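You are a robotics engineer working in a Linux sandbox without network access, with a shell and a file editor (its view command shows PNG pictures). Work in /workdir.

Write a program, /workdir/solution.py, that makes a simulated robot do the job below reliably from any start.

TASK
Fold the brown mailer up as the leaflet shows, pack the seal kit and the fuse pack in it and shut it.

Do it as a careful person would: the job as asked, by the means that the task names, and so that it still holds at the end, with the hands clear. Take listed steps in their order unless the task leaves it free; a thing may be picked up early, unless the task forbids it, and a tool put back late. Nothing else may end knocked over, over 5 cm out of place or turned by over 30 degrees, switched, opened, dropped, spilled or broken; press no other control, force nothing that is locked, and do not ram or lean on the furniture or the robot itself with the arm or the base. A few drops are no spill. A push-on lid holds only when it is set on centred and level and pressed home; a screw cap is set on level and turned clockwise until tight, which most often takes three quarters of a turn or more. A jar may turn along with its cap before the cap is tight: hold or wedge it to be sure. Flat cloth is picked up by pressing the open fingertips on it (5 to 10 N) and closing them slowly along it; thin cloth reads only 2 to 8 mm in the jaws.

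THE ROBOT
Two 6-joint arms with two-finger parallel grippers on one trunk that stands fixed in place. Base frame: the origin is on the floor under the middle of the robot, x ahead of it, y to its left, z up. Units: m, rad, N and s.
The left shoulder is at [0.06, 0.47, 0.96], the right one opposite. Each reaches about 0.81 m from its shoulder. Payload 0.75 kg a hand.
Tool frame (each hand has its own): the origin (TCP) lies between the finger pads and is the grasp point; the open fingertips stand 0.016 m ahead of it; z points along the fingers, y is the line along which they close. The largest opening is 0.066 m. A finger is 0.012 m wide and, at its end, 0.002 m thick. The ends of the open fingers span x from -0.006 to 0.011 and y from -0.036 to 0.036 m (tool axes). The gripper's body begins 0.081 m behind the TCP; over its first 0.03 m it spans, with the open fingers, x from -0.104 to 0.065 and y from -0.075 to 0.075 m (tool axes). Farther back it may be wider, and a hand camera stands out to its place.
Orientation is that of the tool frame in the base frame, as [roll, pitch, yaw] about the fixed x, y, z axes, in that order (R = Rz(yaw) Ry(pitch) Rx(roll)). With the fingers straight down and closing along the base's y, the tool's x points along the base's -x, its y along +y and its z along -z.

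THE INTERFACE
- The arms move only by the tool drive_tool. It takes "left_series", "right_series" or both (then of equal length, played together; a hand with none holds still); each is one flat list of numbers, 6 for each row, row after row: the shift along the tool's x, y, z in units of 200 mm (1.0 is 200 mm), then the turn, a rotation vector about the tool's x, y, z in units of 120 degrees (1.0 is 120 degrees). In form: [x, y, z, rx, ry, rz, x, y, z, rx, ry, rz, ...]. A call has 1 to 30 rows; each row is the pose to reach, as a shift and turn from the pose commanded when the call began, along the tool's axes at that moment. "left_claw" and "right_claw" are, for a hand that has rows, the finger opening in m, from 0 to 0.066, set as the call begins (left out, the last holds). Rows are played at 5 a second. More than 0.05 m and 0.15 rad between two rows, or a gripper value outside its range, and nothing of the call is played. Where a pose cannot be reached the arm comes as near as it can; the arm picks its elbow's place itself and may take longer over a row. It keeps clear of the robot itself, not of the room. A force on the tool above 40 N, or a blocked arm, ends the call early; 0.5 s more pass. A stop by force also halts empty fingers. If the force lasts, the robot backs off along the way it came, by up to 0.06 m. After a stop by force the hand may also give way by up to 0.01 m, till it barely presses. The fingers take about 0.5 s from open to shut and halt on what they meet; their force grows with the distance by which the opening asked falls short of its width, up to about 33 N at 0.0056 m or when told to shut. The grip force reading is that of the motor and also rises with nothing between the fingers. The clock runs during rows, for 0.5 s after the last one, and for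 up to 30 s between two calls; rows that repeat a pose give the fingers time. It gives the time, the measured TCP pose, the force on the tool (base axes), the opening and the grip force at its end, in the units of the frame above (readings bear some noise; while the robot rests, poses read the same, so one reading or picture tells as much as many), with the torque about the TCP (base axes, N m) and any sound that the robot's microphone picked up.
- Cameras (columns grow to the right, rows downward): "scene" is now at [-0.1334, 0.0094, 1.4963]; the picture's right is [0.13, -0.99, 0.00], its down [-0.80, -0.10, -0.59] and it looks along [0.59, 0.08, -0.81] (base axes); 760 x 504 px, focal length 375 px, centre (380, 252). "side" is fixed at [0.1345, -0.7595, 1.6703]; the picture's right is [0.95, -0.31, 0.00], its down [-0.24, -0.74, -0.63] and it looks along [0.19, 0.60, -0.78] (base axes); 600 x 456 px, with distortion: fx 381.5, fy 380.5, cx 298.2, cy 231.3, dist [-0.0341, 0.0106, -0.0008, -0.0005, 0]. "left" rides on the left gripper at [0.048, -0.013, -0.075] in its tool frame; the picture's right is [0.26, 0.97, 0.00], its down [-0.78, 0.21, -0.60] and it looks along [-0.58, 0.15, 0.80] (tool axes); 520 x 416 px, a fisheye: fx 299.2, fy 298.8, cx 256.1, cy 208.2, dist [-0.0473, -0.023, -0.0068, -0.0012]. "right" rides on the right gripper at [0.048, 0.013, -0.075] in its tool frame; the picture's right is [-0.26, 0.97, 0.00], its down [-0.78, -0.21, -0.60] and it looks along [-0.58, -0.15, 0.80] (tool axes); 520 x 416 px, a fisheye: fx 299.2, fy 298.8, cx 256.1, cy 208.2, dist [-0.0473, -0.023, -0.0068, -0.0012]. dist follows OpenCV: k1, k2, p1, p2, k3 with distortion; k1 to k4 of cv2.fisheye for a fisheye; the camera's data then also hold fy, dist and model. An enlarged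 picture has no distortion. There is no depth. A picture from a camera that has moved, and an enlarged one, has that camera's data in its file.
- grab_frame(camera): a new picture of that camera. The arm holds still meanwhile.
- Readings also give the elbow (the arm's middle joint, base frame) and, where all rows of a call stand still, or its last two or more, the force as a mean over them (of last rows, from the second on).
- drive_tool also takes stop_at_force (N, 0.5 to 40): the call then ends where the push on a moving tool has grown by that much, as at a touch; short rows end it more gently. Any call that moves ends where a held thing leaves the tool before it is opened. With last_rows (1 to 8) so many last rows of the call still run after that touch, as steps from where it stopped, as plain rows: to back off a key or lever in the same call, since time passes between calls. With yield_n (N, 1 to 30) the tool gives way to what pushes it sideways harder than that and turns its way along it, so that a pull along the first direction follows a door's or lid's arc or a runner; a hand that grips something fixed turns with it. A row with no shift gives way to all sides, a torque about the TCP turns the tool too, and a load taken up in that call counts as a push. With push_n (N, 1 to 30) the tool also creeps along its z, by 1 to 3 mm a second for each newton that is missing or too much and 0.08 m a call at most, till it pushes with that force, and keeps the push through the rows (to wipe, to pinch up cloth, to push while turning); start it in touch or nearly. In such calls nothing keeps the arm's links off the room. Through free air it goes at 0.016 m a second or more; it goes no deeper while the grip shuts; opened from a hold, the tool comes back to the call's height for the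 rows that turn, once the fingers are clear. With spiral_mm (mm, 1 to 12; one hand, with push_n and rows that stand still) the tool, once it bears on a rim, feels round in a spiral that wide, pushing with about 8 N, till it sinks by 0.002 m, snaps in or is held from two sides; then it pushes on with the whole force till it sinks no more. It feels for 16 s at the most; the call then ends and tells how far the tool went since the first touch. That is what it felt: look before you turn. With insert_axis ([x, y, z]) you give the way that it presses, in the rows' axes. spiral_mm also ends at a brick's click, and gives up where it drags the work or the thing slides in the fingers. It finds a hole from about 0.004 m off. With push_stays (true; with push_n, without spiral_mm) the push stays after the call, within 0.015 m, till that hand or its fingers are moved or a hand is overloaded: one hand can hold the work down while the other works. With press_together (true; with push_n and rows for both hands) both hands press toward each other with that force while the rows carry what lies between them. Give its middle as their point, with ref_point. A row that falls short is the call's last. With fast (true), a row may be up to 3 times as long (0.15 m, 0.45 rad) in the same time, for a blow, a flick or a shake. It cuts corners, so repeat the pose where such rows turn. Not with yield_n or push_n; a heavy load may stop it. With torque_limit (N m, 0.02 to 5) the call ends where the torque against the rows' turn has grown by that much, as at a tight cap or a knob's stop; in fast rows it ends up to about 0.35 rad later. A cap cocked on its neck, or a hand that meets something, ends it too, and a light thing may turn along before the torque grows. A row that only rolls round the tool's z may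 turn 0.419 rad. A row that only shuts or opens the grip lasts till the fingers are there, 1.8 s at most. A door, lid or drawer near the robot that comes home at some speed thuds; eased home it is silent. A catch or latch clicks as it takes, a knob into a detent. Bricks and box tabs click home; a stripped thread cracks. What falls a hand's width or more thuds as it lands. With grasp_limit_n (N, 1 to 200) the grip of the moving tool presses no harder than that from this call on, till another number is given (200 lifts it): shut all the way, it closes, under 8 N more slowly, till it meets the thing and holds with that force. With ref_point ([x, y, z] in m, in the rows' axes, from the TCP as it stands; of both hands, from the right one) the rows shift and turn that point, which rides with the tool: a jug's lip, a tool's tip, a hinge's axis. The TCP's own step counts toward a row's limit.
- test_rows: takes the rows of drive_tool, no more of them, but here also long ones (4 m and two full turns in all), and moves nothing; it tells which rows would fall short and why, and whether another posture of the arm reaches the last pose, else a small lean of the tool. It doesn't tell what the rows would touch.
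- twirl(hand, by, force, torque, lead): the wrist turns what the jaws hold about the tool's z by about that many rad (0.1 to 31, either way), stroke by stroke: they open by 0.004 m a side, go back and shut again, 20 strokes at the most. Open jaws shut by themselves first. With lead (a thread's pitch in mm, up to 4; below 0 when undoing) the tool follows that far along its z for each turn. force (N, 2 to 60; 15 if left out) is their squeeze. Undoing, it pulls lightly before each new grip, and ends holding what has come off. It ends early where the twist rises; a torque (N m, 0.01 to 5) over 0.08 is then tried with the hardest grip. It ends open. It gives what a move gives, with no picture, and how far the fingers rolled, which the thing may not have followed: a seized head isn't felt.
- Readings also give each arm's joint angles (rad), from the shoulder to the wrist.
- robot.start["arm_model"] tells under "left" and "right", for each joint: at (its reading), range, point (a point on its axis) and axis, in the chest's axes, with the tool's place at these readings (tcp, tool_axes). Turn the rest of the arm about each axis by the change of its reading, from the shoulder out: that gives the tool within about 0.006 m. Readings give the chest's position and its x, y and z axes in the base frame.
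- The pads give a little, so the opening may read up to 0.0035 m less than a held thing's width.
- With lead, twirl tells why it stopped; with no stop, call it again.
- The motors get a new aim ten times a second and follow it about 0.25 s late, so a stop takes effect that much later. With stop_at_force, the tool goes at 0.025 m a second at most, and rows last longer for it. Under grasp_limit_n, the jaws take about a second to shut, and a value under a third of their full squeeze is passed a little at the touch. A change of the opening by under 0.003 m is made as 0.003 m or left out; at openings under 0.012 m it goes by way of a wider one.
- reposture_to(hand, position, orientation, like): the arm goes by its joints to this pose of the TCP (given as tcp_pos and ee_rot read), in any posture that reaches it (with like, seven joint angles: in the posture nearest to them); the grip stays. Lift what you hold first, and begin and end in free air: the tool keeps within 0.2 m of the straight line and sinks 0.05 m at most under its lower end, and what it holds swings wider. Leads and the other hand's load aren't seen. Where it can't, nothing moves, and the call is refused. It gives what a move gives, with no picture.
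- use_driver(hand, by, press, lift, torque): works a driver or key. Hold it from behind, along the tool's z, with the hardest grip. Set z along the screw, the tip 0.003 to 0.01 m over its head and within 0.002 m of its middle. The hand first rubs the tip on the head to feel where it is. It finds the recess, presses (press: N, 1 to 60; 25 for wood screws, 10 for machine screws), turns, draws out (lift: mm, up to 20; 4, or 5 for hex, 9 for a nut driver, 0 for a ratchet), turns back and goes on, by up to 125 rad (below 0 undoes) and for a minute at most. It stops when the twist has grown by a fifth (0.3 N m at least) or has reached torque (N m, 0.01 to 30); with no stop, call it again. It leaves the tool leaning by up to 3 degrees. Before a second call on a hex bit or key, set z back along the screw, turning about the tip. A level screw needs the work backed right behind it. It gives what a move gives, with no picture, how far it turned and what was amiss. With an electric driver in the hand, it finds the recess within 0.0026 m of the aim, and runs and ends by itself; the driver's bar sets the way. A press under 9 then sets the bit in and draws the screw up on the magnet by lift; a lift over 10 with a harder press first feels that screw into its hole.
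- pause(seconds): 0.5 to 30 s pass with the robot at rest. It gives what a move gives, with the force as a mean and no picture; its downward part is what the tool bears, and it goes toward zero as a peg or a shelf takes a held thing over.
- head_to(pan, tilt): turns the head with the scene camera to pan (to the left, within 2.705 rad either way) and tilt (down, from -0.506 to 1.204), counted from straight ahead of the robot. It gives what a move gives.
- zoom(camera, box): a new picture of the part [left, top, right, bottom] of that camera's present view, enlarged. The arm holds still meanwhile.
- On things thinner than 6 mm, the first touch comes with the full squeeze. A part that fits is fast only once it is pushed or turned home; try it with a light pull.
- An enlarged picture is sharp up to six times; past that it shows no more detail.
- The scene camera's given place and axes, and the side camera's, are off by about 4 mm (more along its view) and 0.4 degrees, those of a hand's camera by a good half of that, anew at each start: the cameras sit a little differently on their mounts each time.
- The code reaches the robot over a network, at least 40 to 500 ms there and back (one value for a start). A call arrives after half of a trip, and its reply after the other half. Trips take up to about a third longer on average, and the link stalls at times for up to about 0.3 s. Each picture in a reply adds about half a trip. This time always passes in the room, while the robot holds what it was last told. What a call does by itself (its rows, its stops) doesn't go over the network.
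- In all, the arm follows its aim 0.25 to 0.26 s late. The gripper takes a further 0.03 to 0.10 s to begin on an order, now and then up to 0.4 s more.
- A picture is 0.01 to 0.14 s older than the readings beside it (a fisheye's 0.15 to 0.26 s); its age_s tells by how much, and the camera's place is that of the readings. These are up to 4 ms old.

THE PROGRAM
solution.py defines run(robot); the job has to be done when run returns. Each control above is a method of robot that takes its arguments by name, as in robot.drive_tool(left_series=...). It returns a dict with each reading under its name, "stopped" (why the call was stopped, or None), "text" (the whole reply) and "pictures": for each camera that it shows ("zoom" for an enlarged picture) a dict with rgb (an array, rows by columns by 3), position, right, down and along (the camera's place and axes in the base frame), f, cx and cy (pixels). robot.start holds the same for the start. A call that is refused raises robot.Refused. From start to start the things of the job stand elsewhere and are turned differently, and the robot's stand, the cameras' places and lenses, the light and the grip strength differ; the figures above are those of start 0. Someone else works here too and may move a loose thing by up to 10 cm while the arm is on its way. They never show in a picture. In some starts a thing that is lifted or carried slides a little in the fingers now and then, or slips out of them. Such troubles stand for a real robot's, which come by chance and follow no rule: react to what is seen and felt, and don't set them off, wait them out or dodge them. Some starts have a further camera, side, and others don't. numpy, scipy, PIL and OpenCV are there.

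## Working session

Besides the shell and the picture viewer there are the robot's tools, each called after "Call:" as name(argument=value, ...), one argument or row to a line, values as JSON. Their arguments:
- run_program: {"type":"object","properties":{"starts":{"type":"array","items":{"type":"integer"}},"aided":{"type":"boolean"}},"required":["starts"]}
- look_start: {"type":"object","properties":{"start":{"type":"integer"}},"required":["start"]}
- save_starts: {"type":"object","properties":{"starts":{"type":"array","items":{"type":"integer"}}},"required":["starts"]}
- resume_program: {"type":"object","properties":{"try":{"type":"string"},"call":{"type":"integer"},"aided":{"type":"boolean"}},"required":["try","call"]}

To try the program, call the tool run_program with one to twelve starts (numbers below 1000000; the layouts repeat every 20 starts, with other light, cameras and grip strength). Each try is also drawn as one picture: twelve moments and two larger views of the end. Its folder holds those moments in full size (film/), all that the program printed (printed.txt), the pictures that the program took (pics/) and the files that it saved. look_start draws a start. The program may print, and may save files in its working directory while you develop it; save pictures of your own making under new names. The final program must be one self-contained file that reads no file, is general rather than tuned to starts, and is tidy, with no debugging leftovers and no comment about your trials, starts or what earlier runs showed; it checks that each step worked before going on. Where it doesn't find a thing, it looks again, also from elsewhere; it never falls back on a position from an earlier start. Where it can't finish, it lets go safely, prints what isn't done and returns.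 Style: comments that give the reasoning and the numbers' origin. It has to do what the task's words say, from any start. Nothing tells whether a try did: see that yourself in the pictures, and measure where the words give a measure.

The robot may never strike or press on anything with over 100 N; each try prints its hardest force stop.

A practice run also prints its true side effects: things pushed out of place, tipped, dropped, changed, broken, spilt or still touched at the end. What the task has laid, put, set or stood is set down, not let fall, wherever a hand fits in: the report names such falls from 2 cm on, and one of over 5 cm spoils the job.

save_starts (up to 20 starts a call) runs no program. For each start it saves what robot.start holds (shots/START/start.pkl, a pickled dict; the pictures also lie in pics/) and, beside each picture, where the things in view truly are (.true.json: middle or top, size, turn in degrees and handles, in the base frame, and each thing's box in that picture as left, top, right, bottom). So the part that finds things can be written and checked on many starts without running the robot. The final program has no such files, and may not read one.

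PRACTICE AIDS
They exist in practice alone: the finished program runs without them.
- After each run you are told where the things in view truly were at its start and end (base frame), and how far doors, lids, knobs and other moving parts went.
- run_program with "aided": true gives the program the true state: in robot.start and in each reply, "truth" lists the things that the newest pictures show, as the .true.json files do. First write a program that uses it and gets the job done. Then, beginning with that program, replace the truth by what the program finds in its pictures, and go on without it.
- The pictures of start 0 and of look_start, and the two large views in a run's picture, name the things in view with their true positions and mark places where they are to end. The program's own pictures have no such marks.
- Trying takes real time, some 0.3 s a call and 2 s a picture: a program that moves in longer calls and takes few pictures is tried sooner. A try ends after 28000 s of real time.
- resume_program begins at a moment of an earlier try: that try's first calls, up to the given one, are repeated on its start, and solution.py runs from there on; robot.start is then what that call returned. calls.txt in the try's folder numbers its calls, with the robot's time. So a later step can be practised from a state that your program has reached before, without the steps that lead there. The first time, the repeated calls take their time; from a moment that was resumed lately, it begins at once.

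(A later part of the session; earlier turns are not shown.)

```bash
cd /workdir && ls && ls src
```

```text
dev.py
dry.py
e1.py
e2.py
err.py
fit0.py
ident.py
kin.py
last.sh
lib0.py
lib1.py
loc.py
mont.py
over.py
pics
real.py
runs
shots
sim.py
solution.py
src
start0
tmp
a_base.py
b_arm.py
c_mailer.py
f_job.py
```

```bash
cd /workdir && cat src/a_base.py src/b_arm.py
```

```text
"""Fold the brown mailer as the leaflet shows, pack the seal kit and the fuse pack, and shut it."""
import cv2
import numpy as np
from scipy.spatial.transform import Rotation

# Lengths are in mm and angles in degrees throughout, except for joint angles (rad) and for what
# goes to or comes from the robot (m, rad).
TABLE = 740.0
SIDE = {'left': 1, 'right': -1}
OTHER = {'left': 'right', 'right': 'left'}
X, Y, Z = np.eye(3)


class Failed(Exception):
    """A step that cannot be finished."""


def sin(a):
    return np.sin(np.radians(a))


def cos(a):
    return np.cos(np.radians(a))


def unit(v):
    v = np.asarray(v, float)
    return v / (np.linalg.norm(v, axis=-1, keepdims=True) + 1e-12)


def rot(axis, angle):
    """Rotation matrix about a unit axis."""
    x, y, z = axis
    K = np.array([[0, -z, y], [z, 0, -x], [-y, x, 0]])
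    return np.eye(3) + sin(angle) * K + (1 - cos(angle)) * K @ K


def steps(first, last, most):
    """Evenly spaced values from first to last, at most so far apart."""
    return np.linspace(first, last, int(np.ceil(abs(last - first) / most)) + 1)


# ---------------------------------------------------------------------------------------------
# The arms
# ---------------------------------------------------------------------------------------------
# Link lengths as in robot.start["arm_model"]. Poses are those of the point between the
# fingertips, which stands TIP ahead of the TCP, since all folding is done with the very tips.
UPPER_X, UPPER_Z, FOREARM, HAND, TIP = 59.55, 300.0, 300.0, 216.0, 16.0
Q_MIN = np.array([-3.05, -1.81, 0.27, -3.05, -1.83, -3.05])
Q_MAX = np.array([3.05, 1.21, 3.05, 3.05, 2.18, 3.05])
OPEN = 66.0
ROWS_PER_S = 5
DOWN = np.diag([-1.0, 1.0, -1.0])
# The joints, identified from command minus reading: the lag from dry friction (rad), the sag
# (rad for each mm of the hand's lever about the joint) and the stiffness (N mm/rad).
FRICTION = np.array([2.5, 14.8, 7.0, 3.5, 3.5, 3.0]) * 1e-3
SAG = np.array([0, 42, 25, 90, 45, 0]) * 1e-6
STIFFNESS = np.array([65, 250, 250, 20, 55, 20]) * 1e3


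def shoulder(hand):
    return np.array([60.0, 470.0 * SIDE[hand], 960.0])


def chain(hand, q):
    """Fingertip position, tool axes, and each joint's axis and a point on it."""
    a = np.degrees(q)
    waist = rot(Z, a[0])
    elbow = shoulder(hand) + waist @ rot(Y, a[1]) @ [UPPER_X, 0, UPPER_Z]
    fore = waist @ rot(Y, a[1] + a[2]) @ rot(Z, a[3])
    wrist = elbow + FOREARM * fore[:, 2]
    R = fore @ rot(Y, a[4]) @ rot(Z, a[5])
    axes = np.array([Z, waist[:, 1], waist[:, 1], fore[:, 2], fore[:, 1], R[:, 2]])
    points = np.array([shoulder(hand), shoulder(hand), elbow, wrist, wrist, wrist])
    return wrist + HAND * R[:, 2], R, axes, points


def solve(hand, p, R, near=None):
    """Joint angles for a pose, elbow up; with near, the wrist posture closest to those angles."""
    d = p - HAND * R[:, 2] - shoulder(hand)
    upper, bent, reach = np.hypot(UPPER_X, UPPER_Z), np.arctan2(UPPER_X, UPPER_Z), np.linalg.norm(d)
    rise = np.arccos(np.clip((upper**2 + reach**2 - FOREARM**2) / (2 * upper * reach), -1, 1))
    bend = np.arccos(np.clip((reach**2 - upper**2 - FOREARM**2) / (2 * upper * FOREARM), -1, 1))
    arm = [np.arctan2(d[1], d[0]), np.arctan2(np.hypot(d[0], d[1]), d[2]) - rise - bent, bend + bent]
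    M = (rot(Z, np.degrees(arm[0])) @ rot(Y, np.degrees(arm[1] + arm[2]))).T @ R
    both = [np.array(arm + [np.arctan2(s * M[1, 2], s * M[0, 2]), s * np.arccos(np.clip(M[2, 2], -1, 1)),
                            np.arctan2(s * M[2, 1], -s * M[2, 0])]) for s in (1, -1)]
    if near is None:
        return both[0]
    return near + min(((q - near + np.pi) % (2 * np.pi) - np.pi for q in both), key=lambda d: abs(d).sum())


def step_between(hand, first, last):
    """The TCP's shift and turn from one set of joint angles to another, in the first one's tool axes."""
    (p0, R0), (p, R) = chain(hand, first)[:2], chain(hand, last)[:2]
    return (p - p0 - TIP * (R[:, 2] - R0[:, 2])) @ R0, Rotation.from_matrix(R0.T @ R).as_rotvec(degrees=True)


class Arm:
    """One arm's state. True joint angles are the readings plus a constant offset."""

    def __init__(self, hand, reply):
        self.hand = hand
        self.offset = np.zeros(6)
        self.sense = np.zeros(6)
        self.read(reply)
        self.adopt(self.reading)

    def read(self, reply):
        s = -SIDE[self.hand]
        rough = np.array(reply[self.hand + '_joint angles'])[[0, 1, 3, 4, 5, 6]] * [s, 1, 1, s, 1, s]
        R = Rotation.from_euler('xyz', reply[self.hand + '_ee_rot']).as_matrix()
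        self.reading = solve(self.hand, 1000 * np.array(reply[self.hand + '_tcp_pos']) + TIP * R[:, 2], R, rough)
        self.width = 1000 * reply[self.hand + '_gripper_width']

    def adopt(self, command):
        """Take over a command that the robot has set by itself."""
        self.command, self.goal, self.force = command, self.reading, np.zeros(3)

    def pose(self):
        return chain(self.hand, self.reading + self.offset)[:2]

    def aim(self):
        return chain(self.hand, self.goal + self.offset)[:2]

    def lead(self, q, force):
        """The command that brings the soft joints to q and has the fingertips push with a force."""
        self.sense = np.clip(self.sense + (q - self.goal) / 0.001, -1, 1)
        self.goal, self.force = q, force
        tip, R, axes, points = chain(self.hand, q)
        lever = np.cross(axes, points[3] + 100 * R[:, 2] - points)[:, 2]
        return q + SAG * lever + FRICTION * self.sense + np.cross(axes, tip - points) @ force / STIFFNESS


class Arms:
    """Moves the fingertips through true poses, making up for offsets, friction and sag."""

    def __init__(self, robot):
        self.robot = robot
        self.arm = {hand: Arm(hand, robot.start) for hand in SIDE}

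    def __getitem__(self, hand):
        return self.arm[hand]

    def note(self, reply):
        for arm in self.arm.values():
            arm.read(reply)
        return reply

    def wait(self, seconds):
        self.note(self.robot.pause(seconds=seconds))

    def reposture(self, hand, p, R):
        """Go to a pose by the robot's own path; this also makes its command known exactly."""
        q, s = solve(hand, p, R), -SIDE[hand]
        self.note(self.robot.reposture_to(
            hand=hand, position=((p - TIP * R[:, 2]) / 1000).tolist(),
            orientation=Rotation.from_matrix(R).as_euler('xyz').tolist(),
            like=np.insert(q * [s, 1, 1, s, 1, s], 2, 0).tolist()))
        self.arm[hand].adopt(q)

    def plan(self, paths, speed, swing):
        """Rows of (joint angles, force) for each hand, through its waypoints (p, R[, force])."""
        rows = {hand: [(self.arm[hand].goal, self.arm[hand].force)] for hand in paths}
        count = max(map(len, paths.values()))
        for i in range(count):
            legs, n = {}, 1
            for hand, path in paths.items():
                offset = self.arm[hand].offset
                p, R, force = (*path[min(i, len(path) - 1)], np.zeros(3))[:3]
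                q0, force0 = rows[hand][-1]
                p0, R0 = chain(hand, q0 + offset)[:2]
                turn, dq = Rotation.from_matrix(R0.T @ R).as_rotvec(), solve(hand, p, R) - offset - q0
                legs[hand] = p0, p - p0, R0, turn, q0, dq, force0, force - force0
                n = max(n, np.linalg.norm(p - p0) * ROWS_PER_S / speed, np.linalg.norm(force - force0) / 6,
                        abs(dq).max() / 0.25 if i in swing else np.linalg.norm(turn) / 0.12)
            n = int(np.ceil(n - 1e-3))
            times = [(k + 1) / n for k in range(n)]
            if i == count - 1 and speed > 45:
                times[-1:] = [1 - 0.25 / n, 1]  # ease in, or the soft joints overshoot
            for hand, (p0, dp, R0, turn, q0, dq, force0, dforce) in legs.items():
                offset = self.arm[hand].offset
                for t in times:
                    R = R0 @ Rotation.from_rotvec(turn * t).as_matrix()
                    q = q0 + dq * t if i in swing else solve(hand, p0 + dp * t, R, rows[hand][-1][0] + offset) - offset
                    if (q < Q_MIN).any() or (q > Q_MAX).any():
                        raise Failed('a pose is out of the %s arm\'s reach' % hand + str((i, q.round(2))))
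                    rows[hand].append((q, force0 + dforce * t))
        return {hand: r[1:] for hand, r in rows.items()}

    def move(self, paths, speed=120, swing=(), claws=None, dwell=0, **options):
        """Follow the waypoints in straight lines; the legs listed in swing go by the joints."""
        rows = self.plan(paths, speed, swing)
        commands = [{hand: self.arm[hand].command for hand in rows}]
        for row in zip(*(r + r[-1:] * dwell for r in rows.values())):
            last, new = commands[-1], {hand: self.arm[hand].lead(*step) for hand, step in zip(rows, row)}
            # A row may go 50 mm and 8.6 degrees, a fast one farther.
            size = np.max([np.linalg.norm(step_between(hand, last[hand], new[hand]), axis=1) for hand in rows], axis=0)
            parts = steps(0, 1, 1 / max(1, *size / ((80, 18) if swing else (48, 8))))[1:]
            commands += [{hand: last[hand] + t * (new[hand] - last[hand]) for hand in rows} for t in parts]
        for first in range(1, len(commands), 30):
            call = dict(options, fast=bool(swing), **{hand + '_claw': w / 1000 for hand, w in (claws or {}).items()})
            for hand in rows:
                series = [step_between(hand, self.arm[hand].command, c[hand]) for c in commands[first:first + 30]]
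                call[hand + '_series'] = (np.array(series) / [[200], [120]]).ravel().tolist()
                self.arm[hand].command = commands[first:first + 30][-1][hand]
            stopped = self.note(self.robot.drive_tool(**call))['stopped']
            if stopped:
                for arm in self.arm.values():
                    arm.adopt(arm.reading)
                raise Failed(stopped)

    def grip(self, hand, width, **options):
        """Set the opening with the hand at rest."""
        self.move({hand: [(*self.arm[hand].aim(), self.arm[hand].force)]}, claws={hand: width}, **options)

    def insist(self, hand, most):
        """Push harder, with at most so many N, till the fingertips are where they were sent."""
        arm = self.arm[hand]
        for _ in range(3):
            p, R, axes, points = chain(hand, arm.goal + arm.offset)
            miss, lever = p - arm.pose()[0], np.cross(axes, p - points)
            if np.linalg.norm(miss) < 2:
                break
            force = arm.force + np.linalg.solve(lever.T / STIFFNESS @ lever, miss)
            self.move({hand: [(p, R, force * min(1, most / np.linalg.norm(force)))]}, dwell=1)
```

```bash
cd /workdir && cat src/c_mailer.py src/f_job.py
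```

```text
# ---------------------------------------------------------------------------------------------
# The mailer
# ---------------------------------------------------------------------------------------------
# Its frame: u from the middle of the floor toward the lid, v to the left, w up from the table.
# The panels were measured on rectified pictures of the flat blank. Each has its parent, the way
# it points when flat, its crease's distance from the middle, and its outline, whose last side is
# the crease. A fold angle is 0 when flat and 90 in the finished box.
THICK = 2.8
WALL, END, SIDE_WALL, HEIGHT, LID, WING = 59.0, 95.0, 98.2, 63.0, 114.5, 87.0
EAR_OUTLINE = [(62, 95), (62, 146), (66, 150), (104, 150), (117.5, 125), (120, 95)]
WING_OUTLINE = [(123.5, 87), (125, 96), (130, 106), (138, 115), (148, 124), (160, 133), (173, 140.5),
                (211, 140.5), (229.5, 87)]
TUCK_HALF = [(236.5, 81.5), (270.5, 81.5), (279, 80), (286, 75), (291, 68), (292.5, 59.5)]


def blank_panels():
    def band(u0, u1, v):
        return [(u0, v), (u1, v), (u1, -v), (u0, -v)]

    panels = {'floor': (None, X, 0, band(-WALL, WALL, SIDE_WALL)),
              'front': ('floor', -X, WALL, band(-WALL, -122, END)),
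              'back': ('floor', X, WALL, band(WALL, 122, END)),
              'lid': ('back', X, 122, band(122, 236.5, WING)),
              'tuck': ('lid', X, 236.5, TUCK_HALF + [(u, -v) for u, v in TUCK_HALF[::-1]])}
    for side, s in SIDE.items():
        for name, parent, outline in (
                ('front ear', 'front', [(-u, v) for u, v in EAR_OUTLINE]),
                ('back ear', 'back', EAR_OUTLINE),
                ('wing', 'lid', WING_OUTLINE),
                ('outer', 'floor', np.fliplr(band(SIDE_WALL, 161.3, 60.5))),
                ('top', side + ' outer', np.fliplr(band(161.3, 168.1, 56.5))),
                ('inner', side + ' top', [(56, 168.1), (53.5, 229), (-53.5, 229), (-56, 168.1)])):
            panels[side + ' ' + name] = (parent, s * Y, outline[0][1], np.array(outline) * [1, s])
    return {name: (parent, way, crease, np.array(outline, float))
            for name, (parent, way, crease, outline) in panels.items()}


PANELS = blank_panels()


def spring(name, angle):
    """The moment (N mm) with which a fresh crease resists; about 45 % of a fold is elastic."""
    outline = PANELS[name][3]
    return np.linalg.norm(outline[0] - outline[-1]) * np.radians(0.45 * angle + 7)


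def placements(state):
    """For each panel, the rotation and shift that take its flat (u, v, w) to the base frame."""
    placed = {'floor': (rot(Z, state['yaw']), np.array([state['x'], state['y'], TABLE]))}
    for name, (parent, way, crease, _) in PANELS.items():
        if parent:
            R, t = placed[parent]
            fold, pivot = rot((way[1], -way[0], 0), state[name]), way * crease + Z * THICK / 2
            placed[name] = R @ fold, t + R @ (pivot - fold @ pivot)
    return placed


# ---------------------------------------------------------------------------------------------
# The job
# ---------------------------------------------------------------------------------------------
# Hand poses are written for the left hand in the mailer's frame and mirrored for the right.
# In DOWN the jaws close along v and the gripper's bulky side faces the lid; in TURNED it faces
# the robot.
TURNED = rot(Z, 180) @ DOWN
SLANT = rot(Z, 50) @ DOWN
ACROSS = rot(Z, 90) @ DOWN
# Where the mailer is folded: both arms reach all round it, clear of the deck and the leaflet.
FIRST_PLACE = {'x': 298.0, 'y': 0.0, 'yaw': 0.0}
WORK_PLACE = {'x': 410.0, 'y': 0.0, 'yaw': 0.0}


def outward(angle, A=TURNED):
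    """The attitude A with the hand's body leaning out to its own side."""
    return rot(X, -angle) @ A


def nearward(angle, A=DOWN):
    """The attitude A with the hand's body leaning toward the robot."""
    return rot(Y, -angle) @ A


class Job:
    def __init__(self, robot):
        self.robot = robot
        self.arms = Arms(robot)
        self.state = {}

    def at(self, hand, point, A, shift=0, force=(0, 0, 0), state=None):
        """A waypoint; the middle between the fingertips is shifted from the point along the jaws."""
        state, mirror = state or self.state, np.diag([1, SIDE[hand], 1])
        F = rot(Z, state['yaw']) @ mirror
        return F @ (point + A[:, 1] * shift) + [state['x'], state['y'], TABLE], F @ A @ mirror, F @ force

    def tip(self, hand, shift=0):
        """Where the point of such a waypoint has got to."""
        p, R = self.arms[hand].pose()
        p = p - R[:, 1] * shift * SIDE[hand] - [self.state['x'], self.state['y'], TABLE]
        return p @ rot(Z, self.state['yaw']) * [1, SIDE[hand], 1]

    def go(self, hand, *path, claw=None, **options):
        return self.arms.move({hand: path}, claws=None if claw is None else {hand: claw}, **options)

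    def within_reach(self, hand, p, R):
        """R, leant toward the shoulder as far as is needed to reach p with the elbow well bent."""
        across = unit(np.cross(p - shoulder(hand), Z))
        for lean in range(0, 60, 2):
            leant = rot(across, lean) @ R
            if np.linalg.norm(p - HAND * leant[:, 2] - shoulder(hand)) < 575:
                break
        return leant

    def hold_down(self, hand, u, v, A):
        """Press the floor on the table with the shut fingertips."""
        p, R, _ = self.at(hand, (u, v, THICK + 2), A)
        R = self.within_reach(hand, p, R)
        self.go(hand, (p + 80 * Z, R), (p + 6 * Z, R), swing=[0], claw=0, speed=180)
        self.go(hand, (p + Z, R), (p, R, -17 * Z), speed=12)

    def withdraw(self, hand, back=0, up=0):
        """Draw back along the fingers, then go up."""
        p, R = self.arms[hand].aim()
        p = p - back * R[:, 2]
        return [(p + min(up, 3) * Z, R), (p + up * Z, R)]

    def park(self, hand, back=0, up=0):
        way = self.withdraw(hand, back, up)
        self.go(hand, *way, (np.array([380, 290 * SIDE[hand], TABLE + 130]), way[-1][1]), speed=200)

    def pry(self, hand, A, finger, hinge, way, radius, angle, dwell=0):
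        """Lift a flat flap by friction: push on its edge toward its crease and rise along its arc."""
        hinge, shift = np.array(hinge, float), -finger * OPEN / 2
        edge = hinge + way * radius

        def to(point, inward=0, down=0):
            return self.at(hand, point, A, shift, -inward * way - down * Z)

        self.go(hand, to(edge + 7 * way + 70 * Z), to(edge + 7 * way + 5 * Z), swing=[0], claw=OPEN, speed=180)
        self.go(hand, to(edge + 5 * way - Z, 0, 2), speed=12)
        edge[2] = self.tip(hand, shift)[2]
        self.go(hand, to(edge + 0.5 * Z, 1), to(edge, 3, 1), to(edge, 5, 3), to(edge, 7, 3), speed=8)
        edge = self.tip(hand, shift)
        self.go(hand, *[to(edge + z * Z, 7) for z in (0.3, 0.6, 1, 2)],
                *[to(edge + radius * (way * (cos(a) - 1) + Z * sin(a)), 7 * cos(a)) for a in steps(0, angle, 230 / radius)[1:]], speed=21, dwell=dwell)
        reached = self.tip(hand, shift)
        self.tell('  z0 %.1f dz %.1f short %.1f' % (edge[2], reached[2] - edge[2], radius - np.hypot((reached - edge) @ way + radius, reached[2] - edge[2])))
        self.go(hand, to(edge + 15 * way + radius * sin(angle) * Z), speed=45)

    def slide_blank(self):
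        """Clamp the flat blank between two fingertips at the ends of its back ears, and slide it."""
        def clamp(state, gap, height, squeeze=0, load=0):
            way = {}
            for hand in SIDE:
                point = (78, 150 + gap, height)
                p, _, force = self.at(hand, point, DOWN, force=(0, -squeeze, -load), state=state)
                R = self.at(hand, point, outward(8, DOWN), state=dict(state, yaw=state['yaw'] / 2))[1]
                R = self.within_reach(hand, p - SIDE[hand] * R[:, 1] * OPEN / 2, R)
                way[hand] = p - SIDE[hand] * R[:, 1] * OPEN / 2, R, force
            return way

        def both(*ways, **options):
            self.arms.move({hand: [way[hand] for way in ways] for hand in SIDE}, **options)

        path = [{k: self.state[k] + t * (FIRST_PLACE[k] - self.state[k]) for k in FIRST_PLACE} for t in steps(0, 1, 0.34)]
        both(clamp(path[0], 10, 80), clamp(path[0], 10, 7), swing=[0], claws={hand: OPEN for hand in SIDE}, speed=180)
        both(clamp(path[0], 8, 0, 0, 1), clamp(path[0], 0, 0, 3, 1), clamp(path[0], 0, 0, 7, 1), speed=12)
        both(*[clamp(here, -0.5, 7, 7) for here in path], speed=44)
        both(clamp(FIRST_PLACE, 0, 5, 3), clamp(FIRST_PLACE, 10, 5), clamp(FIRST_PLACE, 12, 50), speed=60)

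    def fork(self, hand, angle, width, out, r, push=0, state=None):
        """Jaws round the back wall's end, one fingertip behind the card, so far out from the ear's crease."""
        tilt = np.interp(angle, [14, 30, 50, 62], [42, 28, 14, 0])
        if out < 0:
            tilt -= np.interp(angle, [72, 92, 105, 125], [0, 20, 20, 14])
        rise = np.interp(angle, [10, 60, 100, 150], [0, 25, 25, 28])
        wall, on_ear = rot(Y, -angle), max(out, 0)
        A = rot(Y, -min(angle, 104)) @ rot(Z, -rise) @ outward(90 - tilt, DOWN)
        point = wall @ [r, END + out - on_ear * (1 - cos(tilt)), on_ear * sin(tilt) - THICK / 2] + [WALL, 0, THICK / 2]
        return self.at(hand, point, A, -width / 2, wall[:, 2] * push - X * np.interp(angle, [110, 125], [0, 3]), state)

    def slide(self):
        self.slide_blank()
        self.look('slid')

    def raise_back(self, hand='left'):
        holder = OTHER[hand]
        self.hold_down(holder, -20, 40, outward(10, SLANT))
        self.pry(hand, outward(5, DOWN), 1, (80, END, 0), Y, 55, 35)
        self.look('pried')
        A = outward(48, DOWN)
        self.go(hand, self.at(hand, (94, 175, 30), A, -20), self.at(hand, (94, 160, 4), A, -20), claw=40, swing=[0])
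        self.go(hand, self.at(hand, (94, 140, 4), A, -20), self.at(hand, (98, 122, 12), A, -20),
                self.fork(hand, 0, 40, 20, 42), speed=35)
        self.go(hand, self.fork(hand, 0, 14, 20, 42), claw=14)
        self.go(hand, self.fork(hand, 0, THICK, 20, 42))
        self.look('under')
        self.arms.grip(hand, 0)
        self.go(hand, *[self.fork(hand, a, THICK, 20, 42, spring('back', a) / 42) for a in (14, 30, 50, 62, 80, 95)], speed=60, dwell=5)
        self.look('raised')
        self.go(hand, self.fork(hand, 62, THICK, 20, 42, 1), self.fork(hand, 50, THICK, 20, 42))
        self.go(hand, self.fork(hand, 40, 14, 20, 48), self.fork(hand, 40, 14, -12, 48), self.fork(hand, 55, 14, -12, 48), claw=14, speed=60)
        self.go(hand, self.fork(hand, 62, THICK, -12, 48, 1))
        self.arms.grip(hand, 0)
        self.look('pinched')
        self.go(holder, *self.withdraw(holder, up=40), self.at(holder, (-45, 330, 90), nearward(35), state=WORK_PLACE), swing=[2], speed=200)
        self.go(hand, self.fork(hand, 62, THICK, -12, 48), self.fork(hand, 62, THICK, -12, 48, state=WORK_PLACE), speed=70)
        self.look('moved')
        self.hold_down(holder, -48, -25, nearward(35))
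        self.go(hand, self.fork(hand, 58, 14, -11, 53), claw=14)
        self.look('held')
        self.go(hand, *[self.fork(hand, a, 14, -11, 53, spring('back', a) / 50) for a in steps(62, 122, 10)], speed=60)
        self.look('past')
        self.go(hand, *[self.fork(hand, a, 30, -11, 57, spring('back', a) / 45) for a in steps(125, 155, 10)], speed=40, claw=30)
        self.look('pushed')
        self.arms.insist(hand, 14)
        self.arms.wait(12)
        self.look('over')
        self.go(hand, *[self.fork(hand, a, 30, -11, 50, (a - 80) / 15) for a in steps(145, 80, 15)], self.fork(hand, 80, 30, 85, 60))
        self.go(holder, *self.withdraw(holder, back=30, up=30))
        self.look('back')

    def raise_front(self, hand='left'):
        holder = OTHER[hand]
        self.go(holder, self.at(holder, (-40, 220, 110), nearward(10)), self.at(holder, (0, 170, 100), outward(45)), swing=[1], speed=200)
        self.hold_down(holder, 25, 82, outward(45))
        self.go(hand, self.at(hand, (-40, 200, 130), nearward(5, ACROSS)), swing=[0], speed=200)
        self.pry(hand, nearward(6, ACROSS), 1, (-WALL, -55, 0), -X, HEIGHT, 40)
        self.look('pried')

        def under(angle, r, width, push=0):
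            wall = rot(Y, angle)
            A = nearward(np.interp(angle, [10, 60, 110, 150], [10, 20, 20, 15]), outward(8, rot(Z, 75) @ DOWN))
            return self.at(hand, wall @ [-r, -22, -THICK / 2] + [-WALL, 0, THICK / 2], A, -width / 2, wall[:, 2] * push)

        self.go(hand, under(25, 82, 56), under(3, 70, 56), claw=56)
        self.go(hand, under(5, 58, 56), *[under(a, 52, 56, spring('front', a) / 52) for a in steps(15, 105, 10)], speed=40)
        self.look('up')
        self.go(hand, *[under(a, 52, 56, spring('front', a) / 52) for a in steps(110, 155, 10)], speed=40)
        self.look('pushed')
        self.arms.insist(hand, 20)
        self.arms.wait(8)
        self.look('over')
        self.go(hand, *[under(a, 52, 56, (a - 80) / 15) for a in steps(140, 80, 15)], under(70, 110, 56))
        self.look('front')
```

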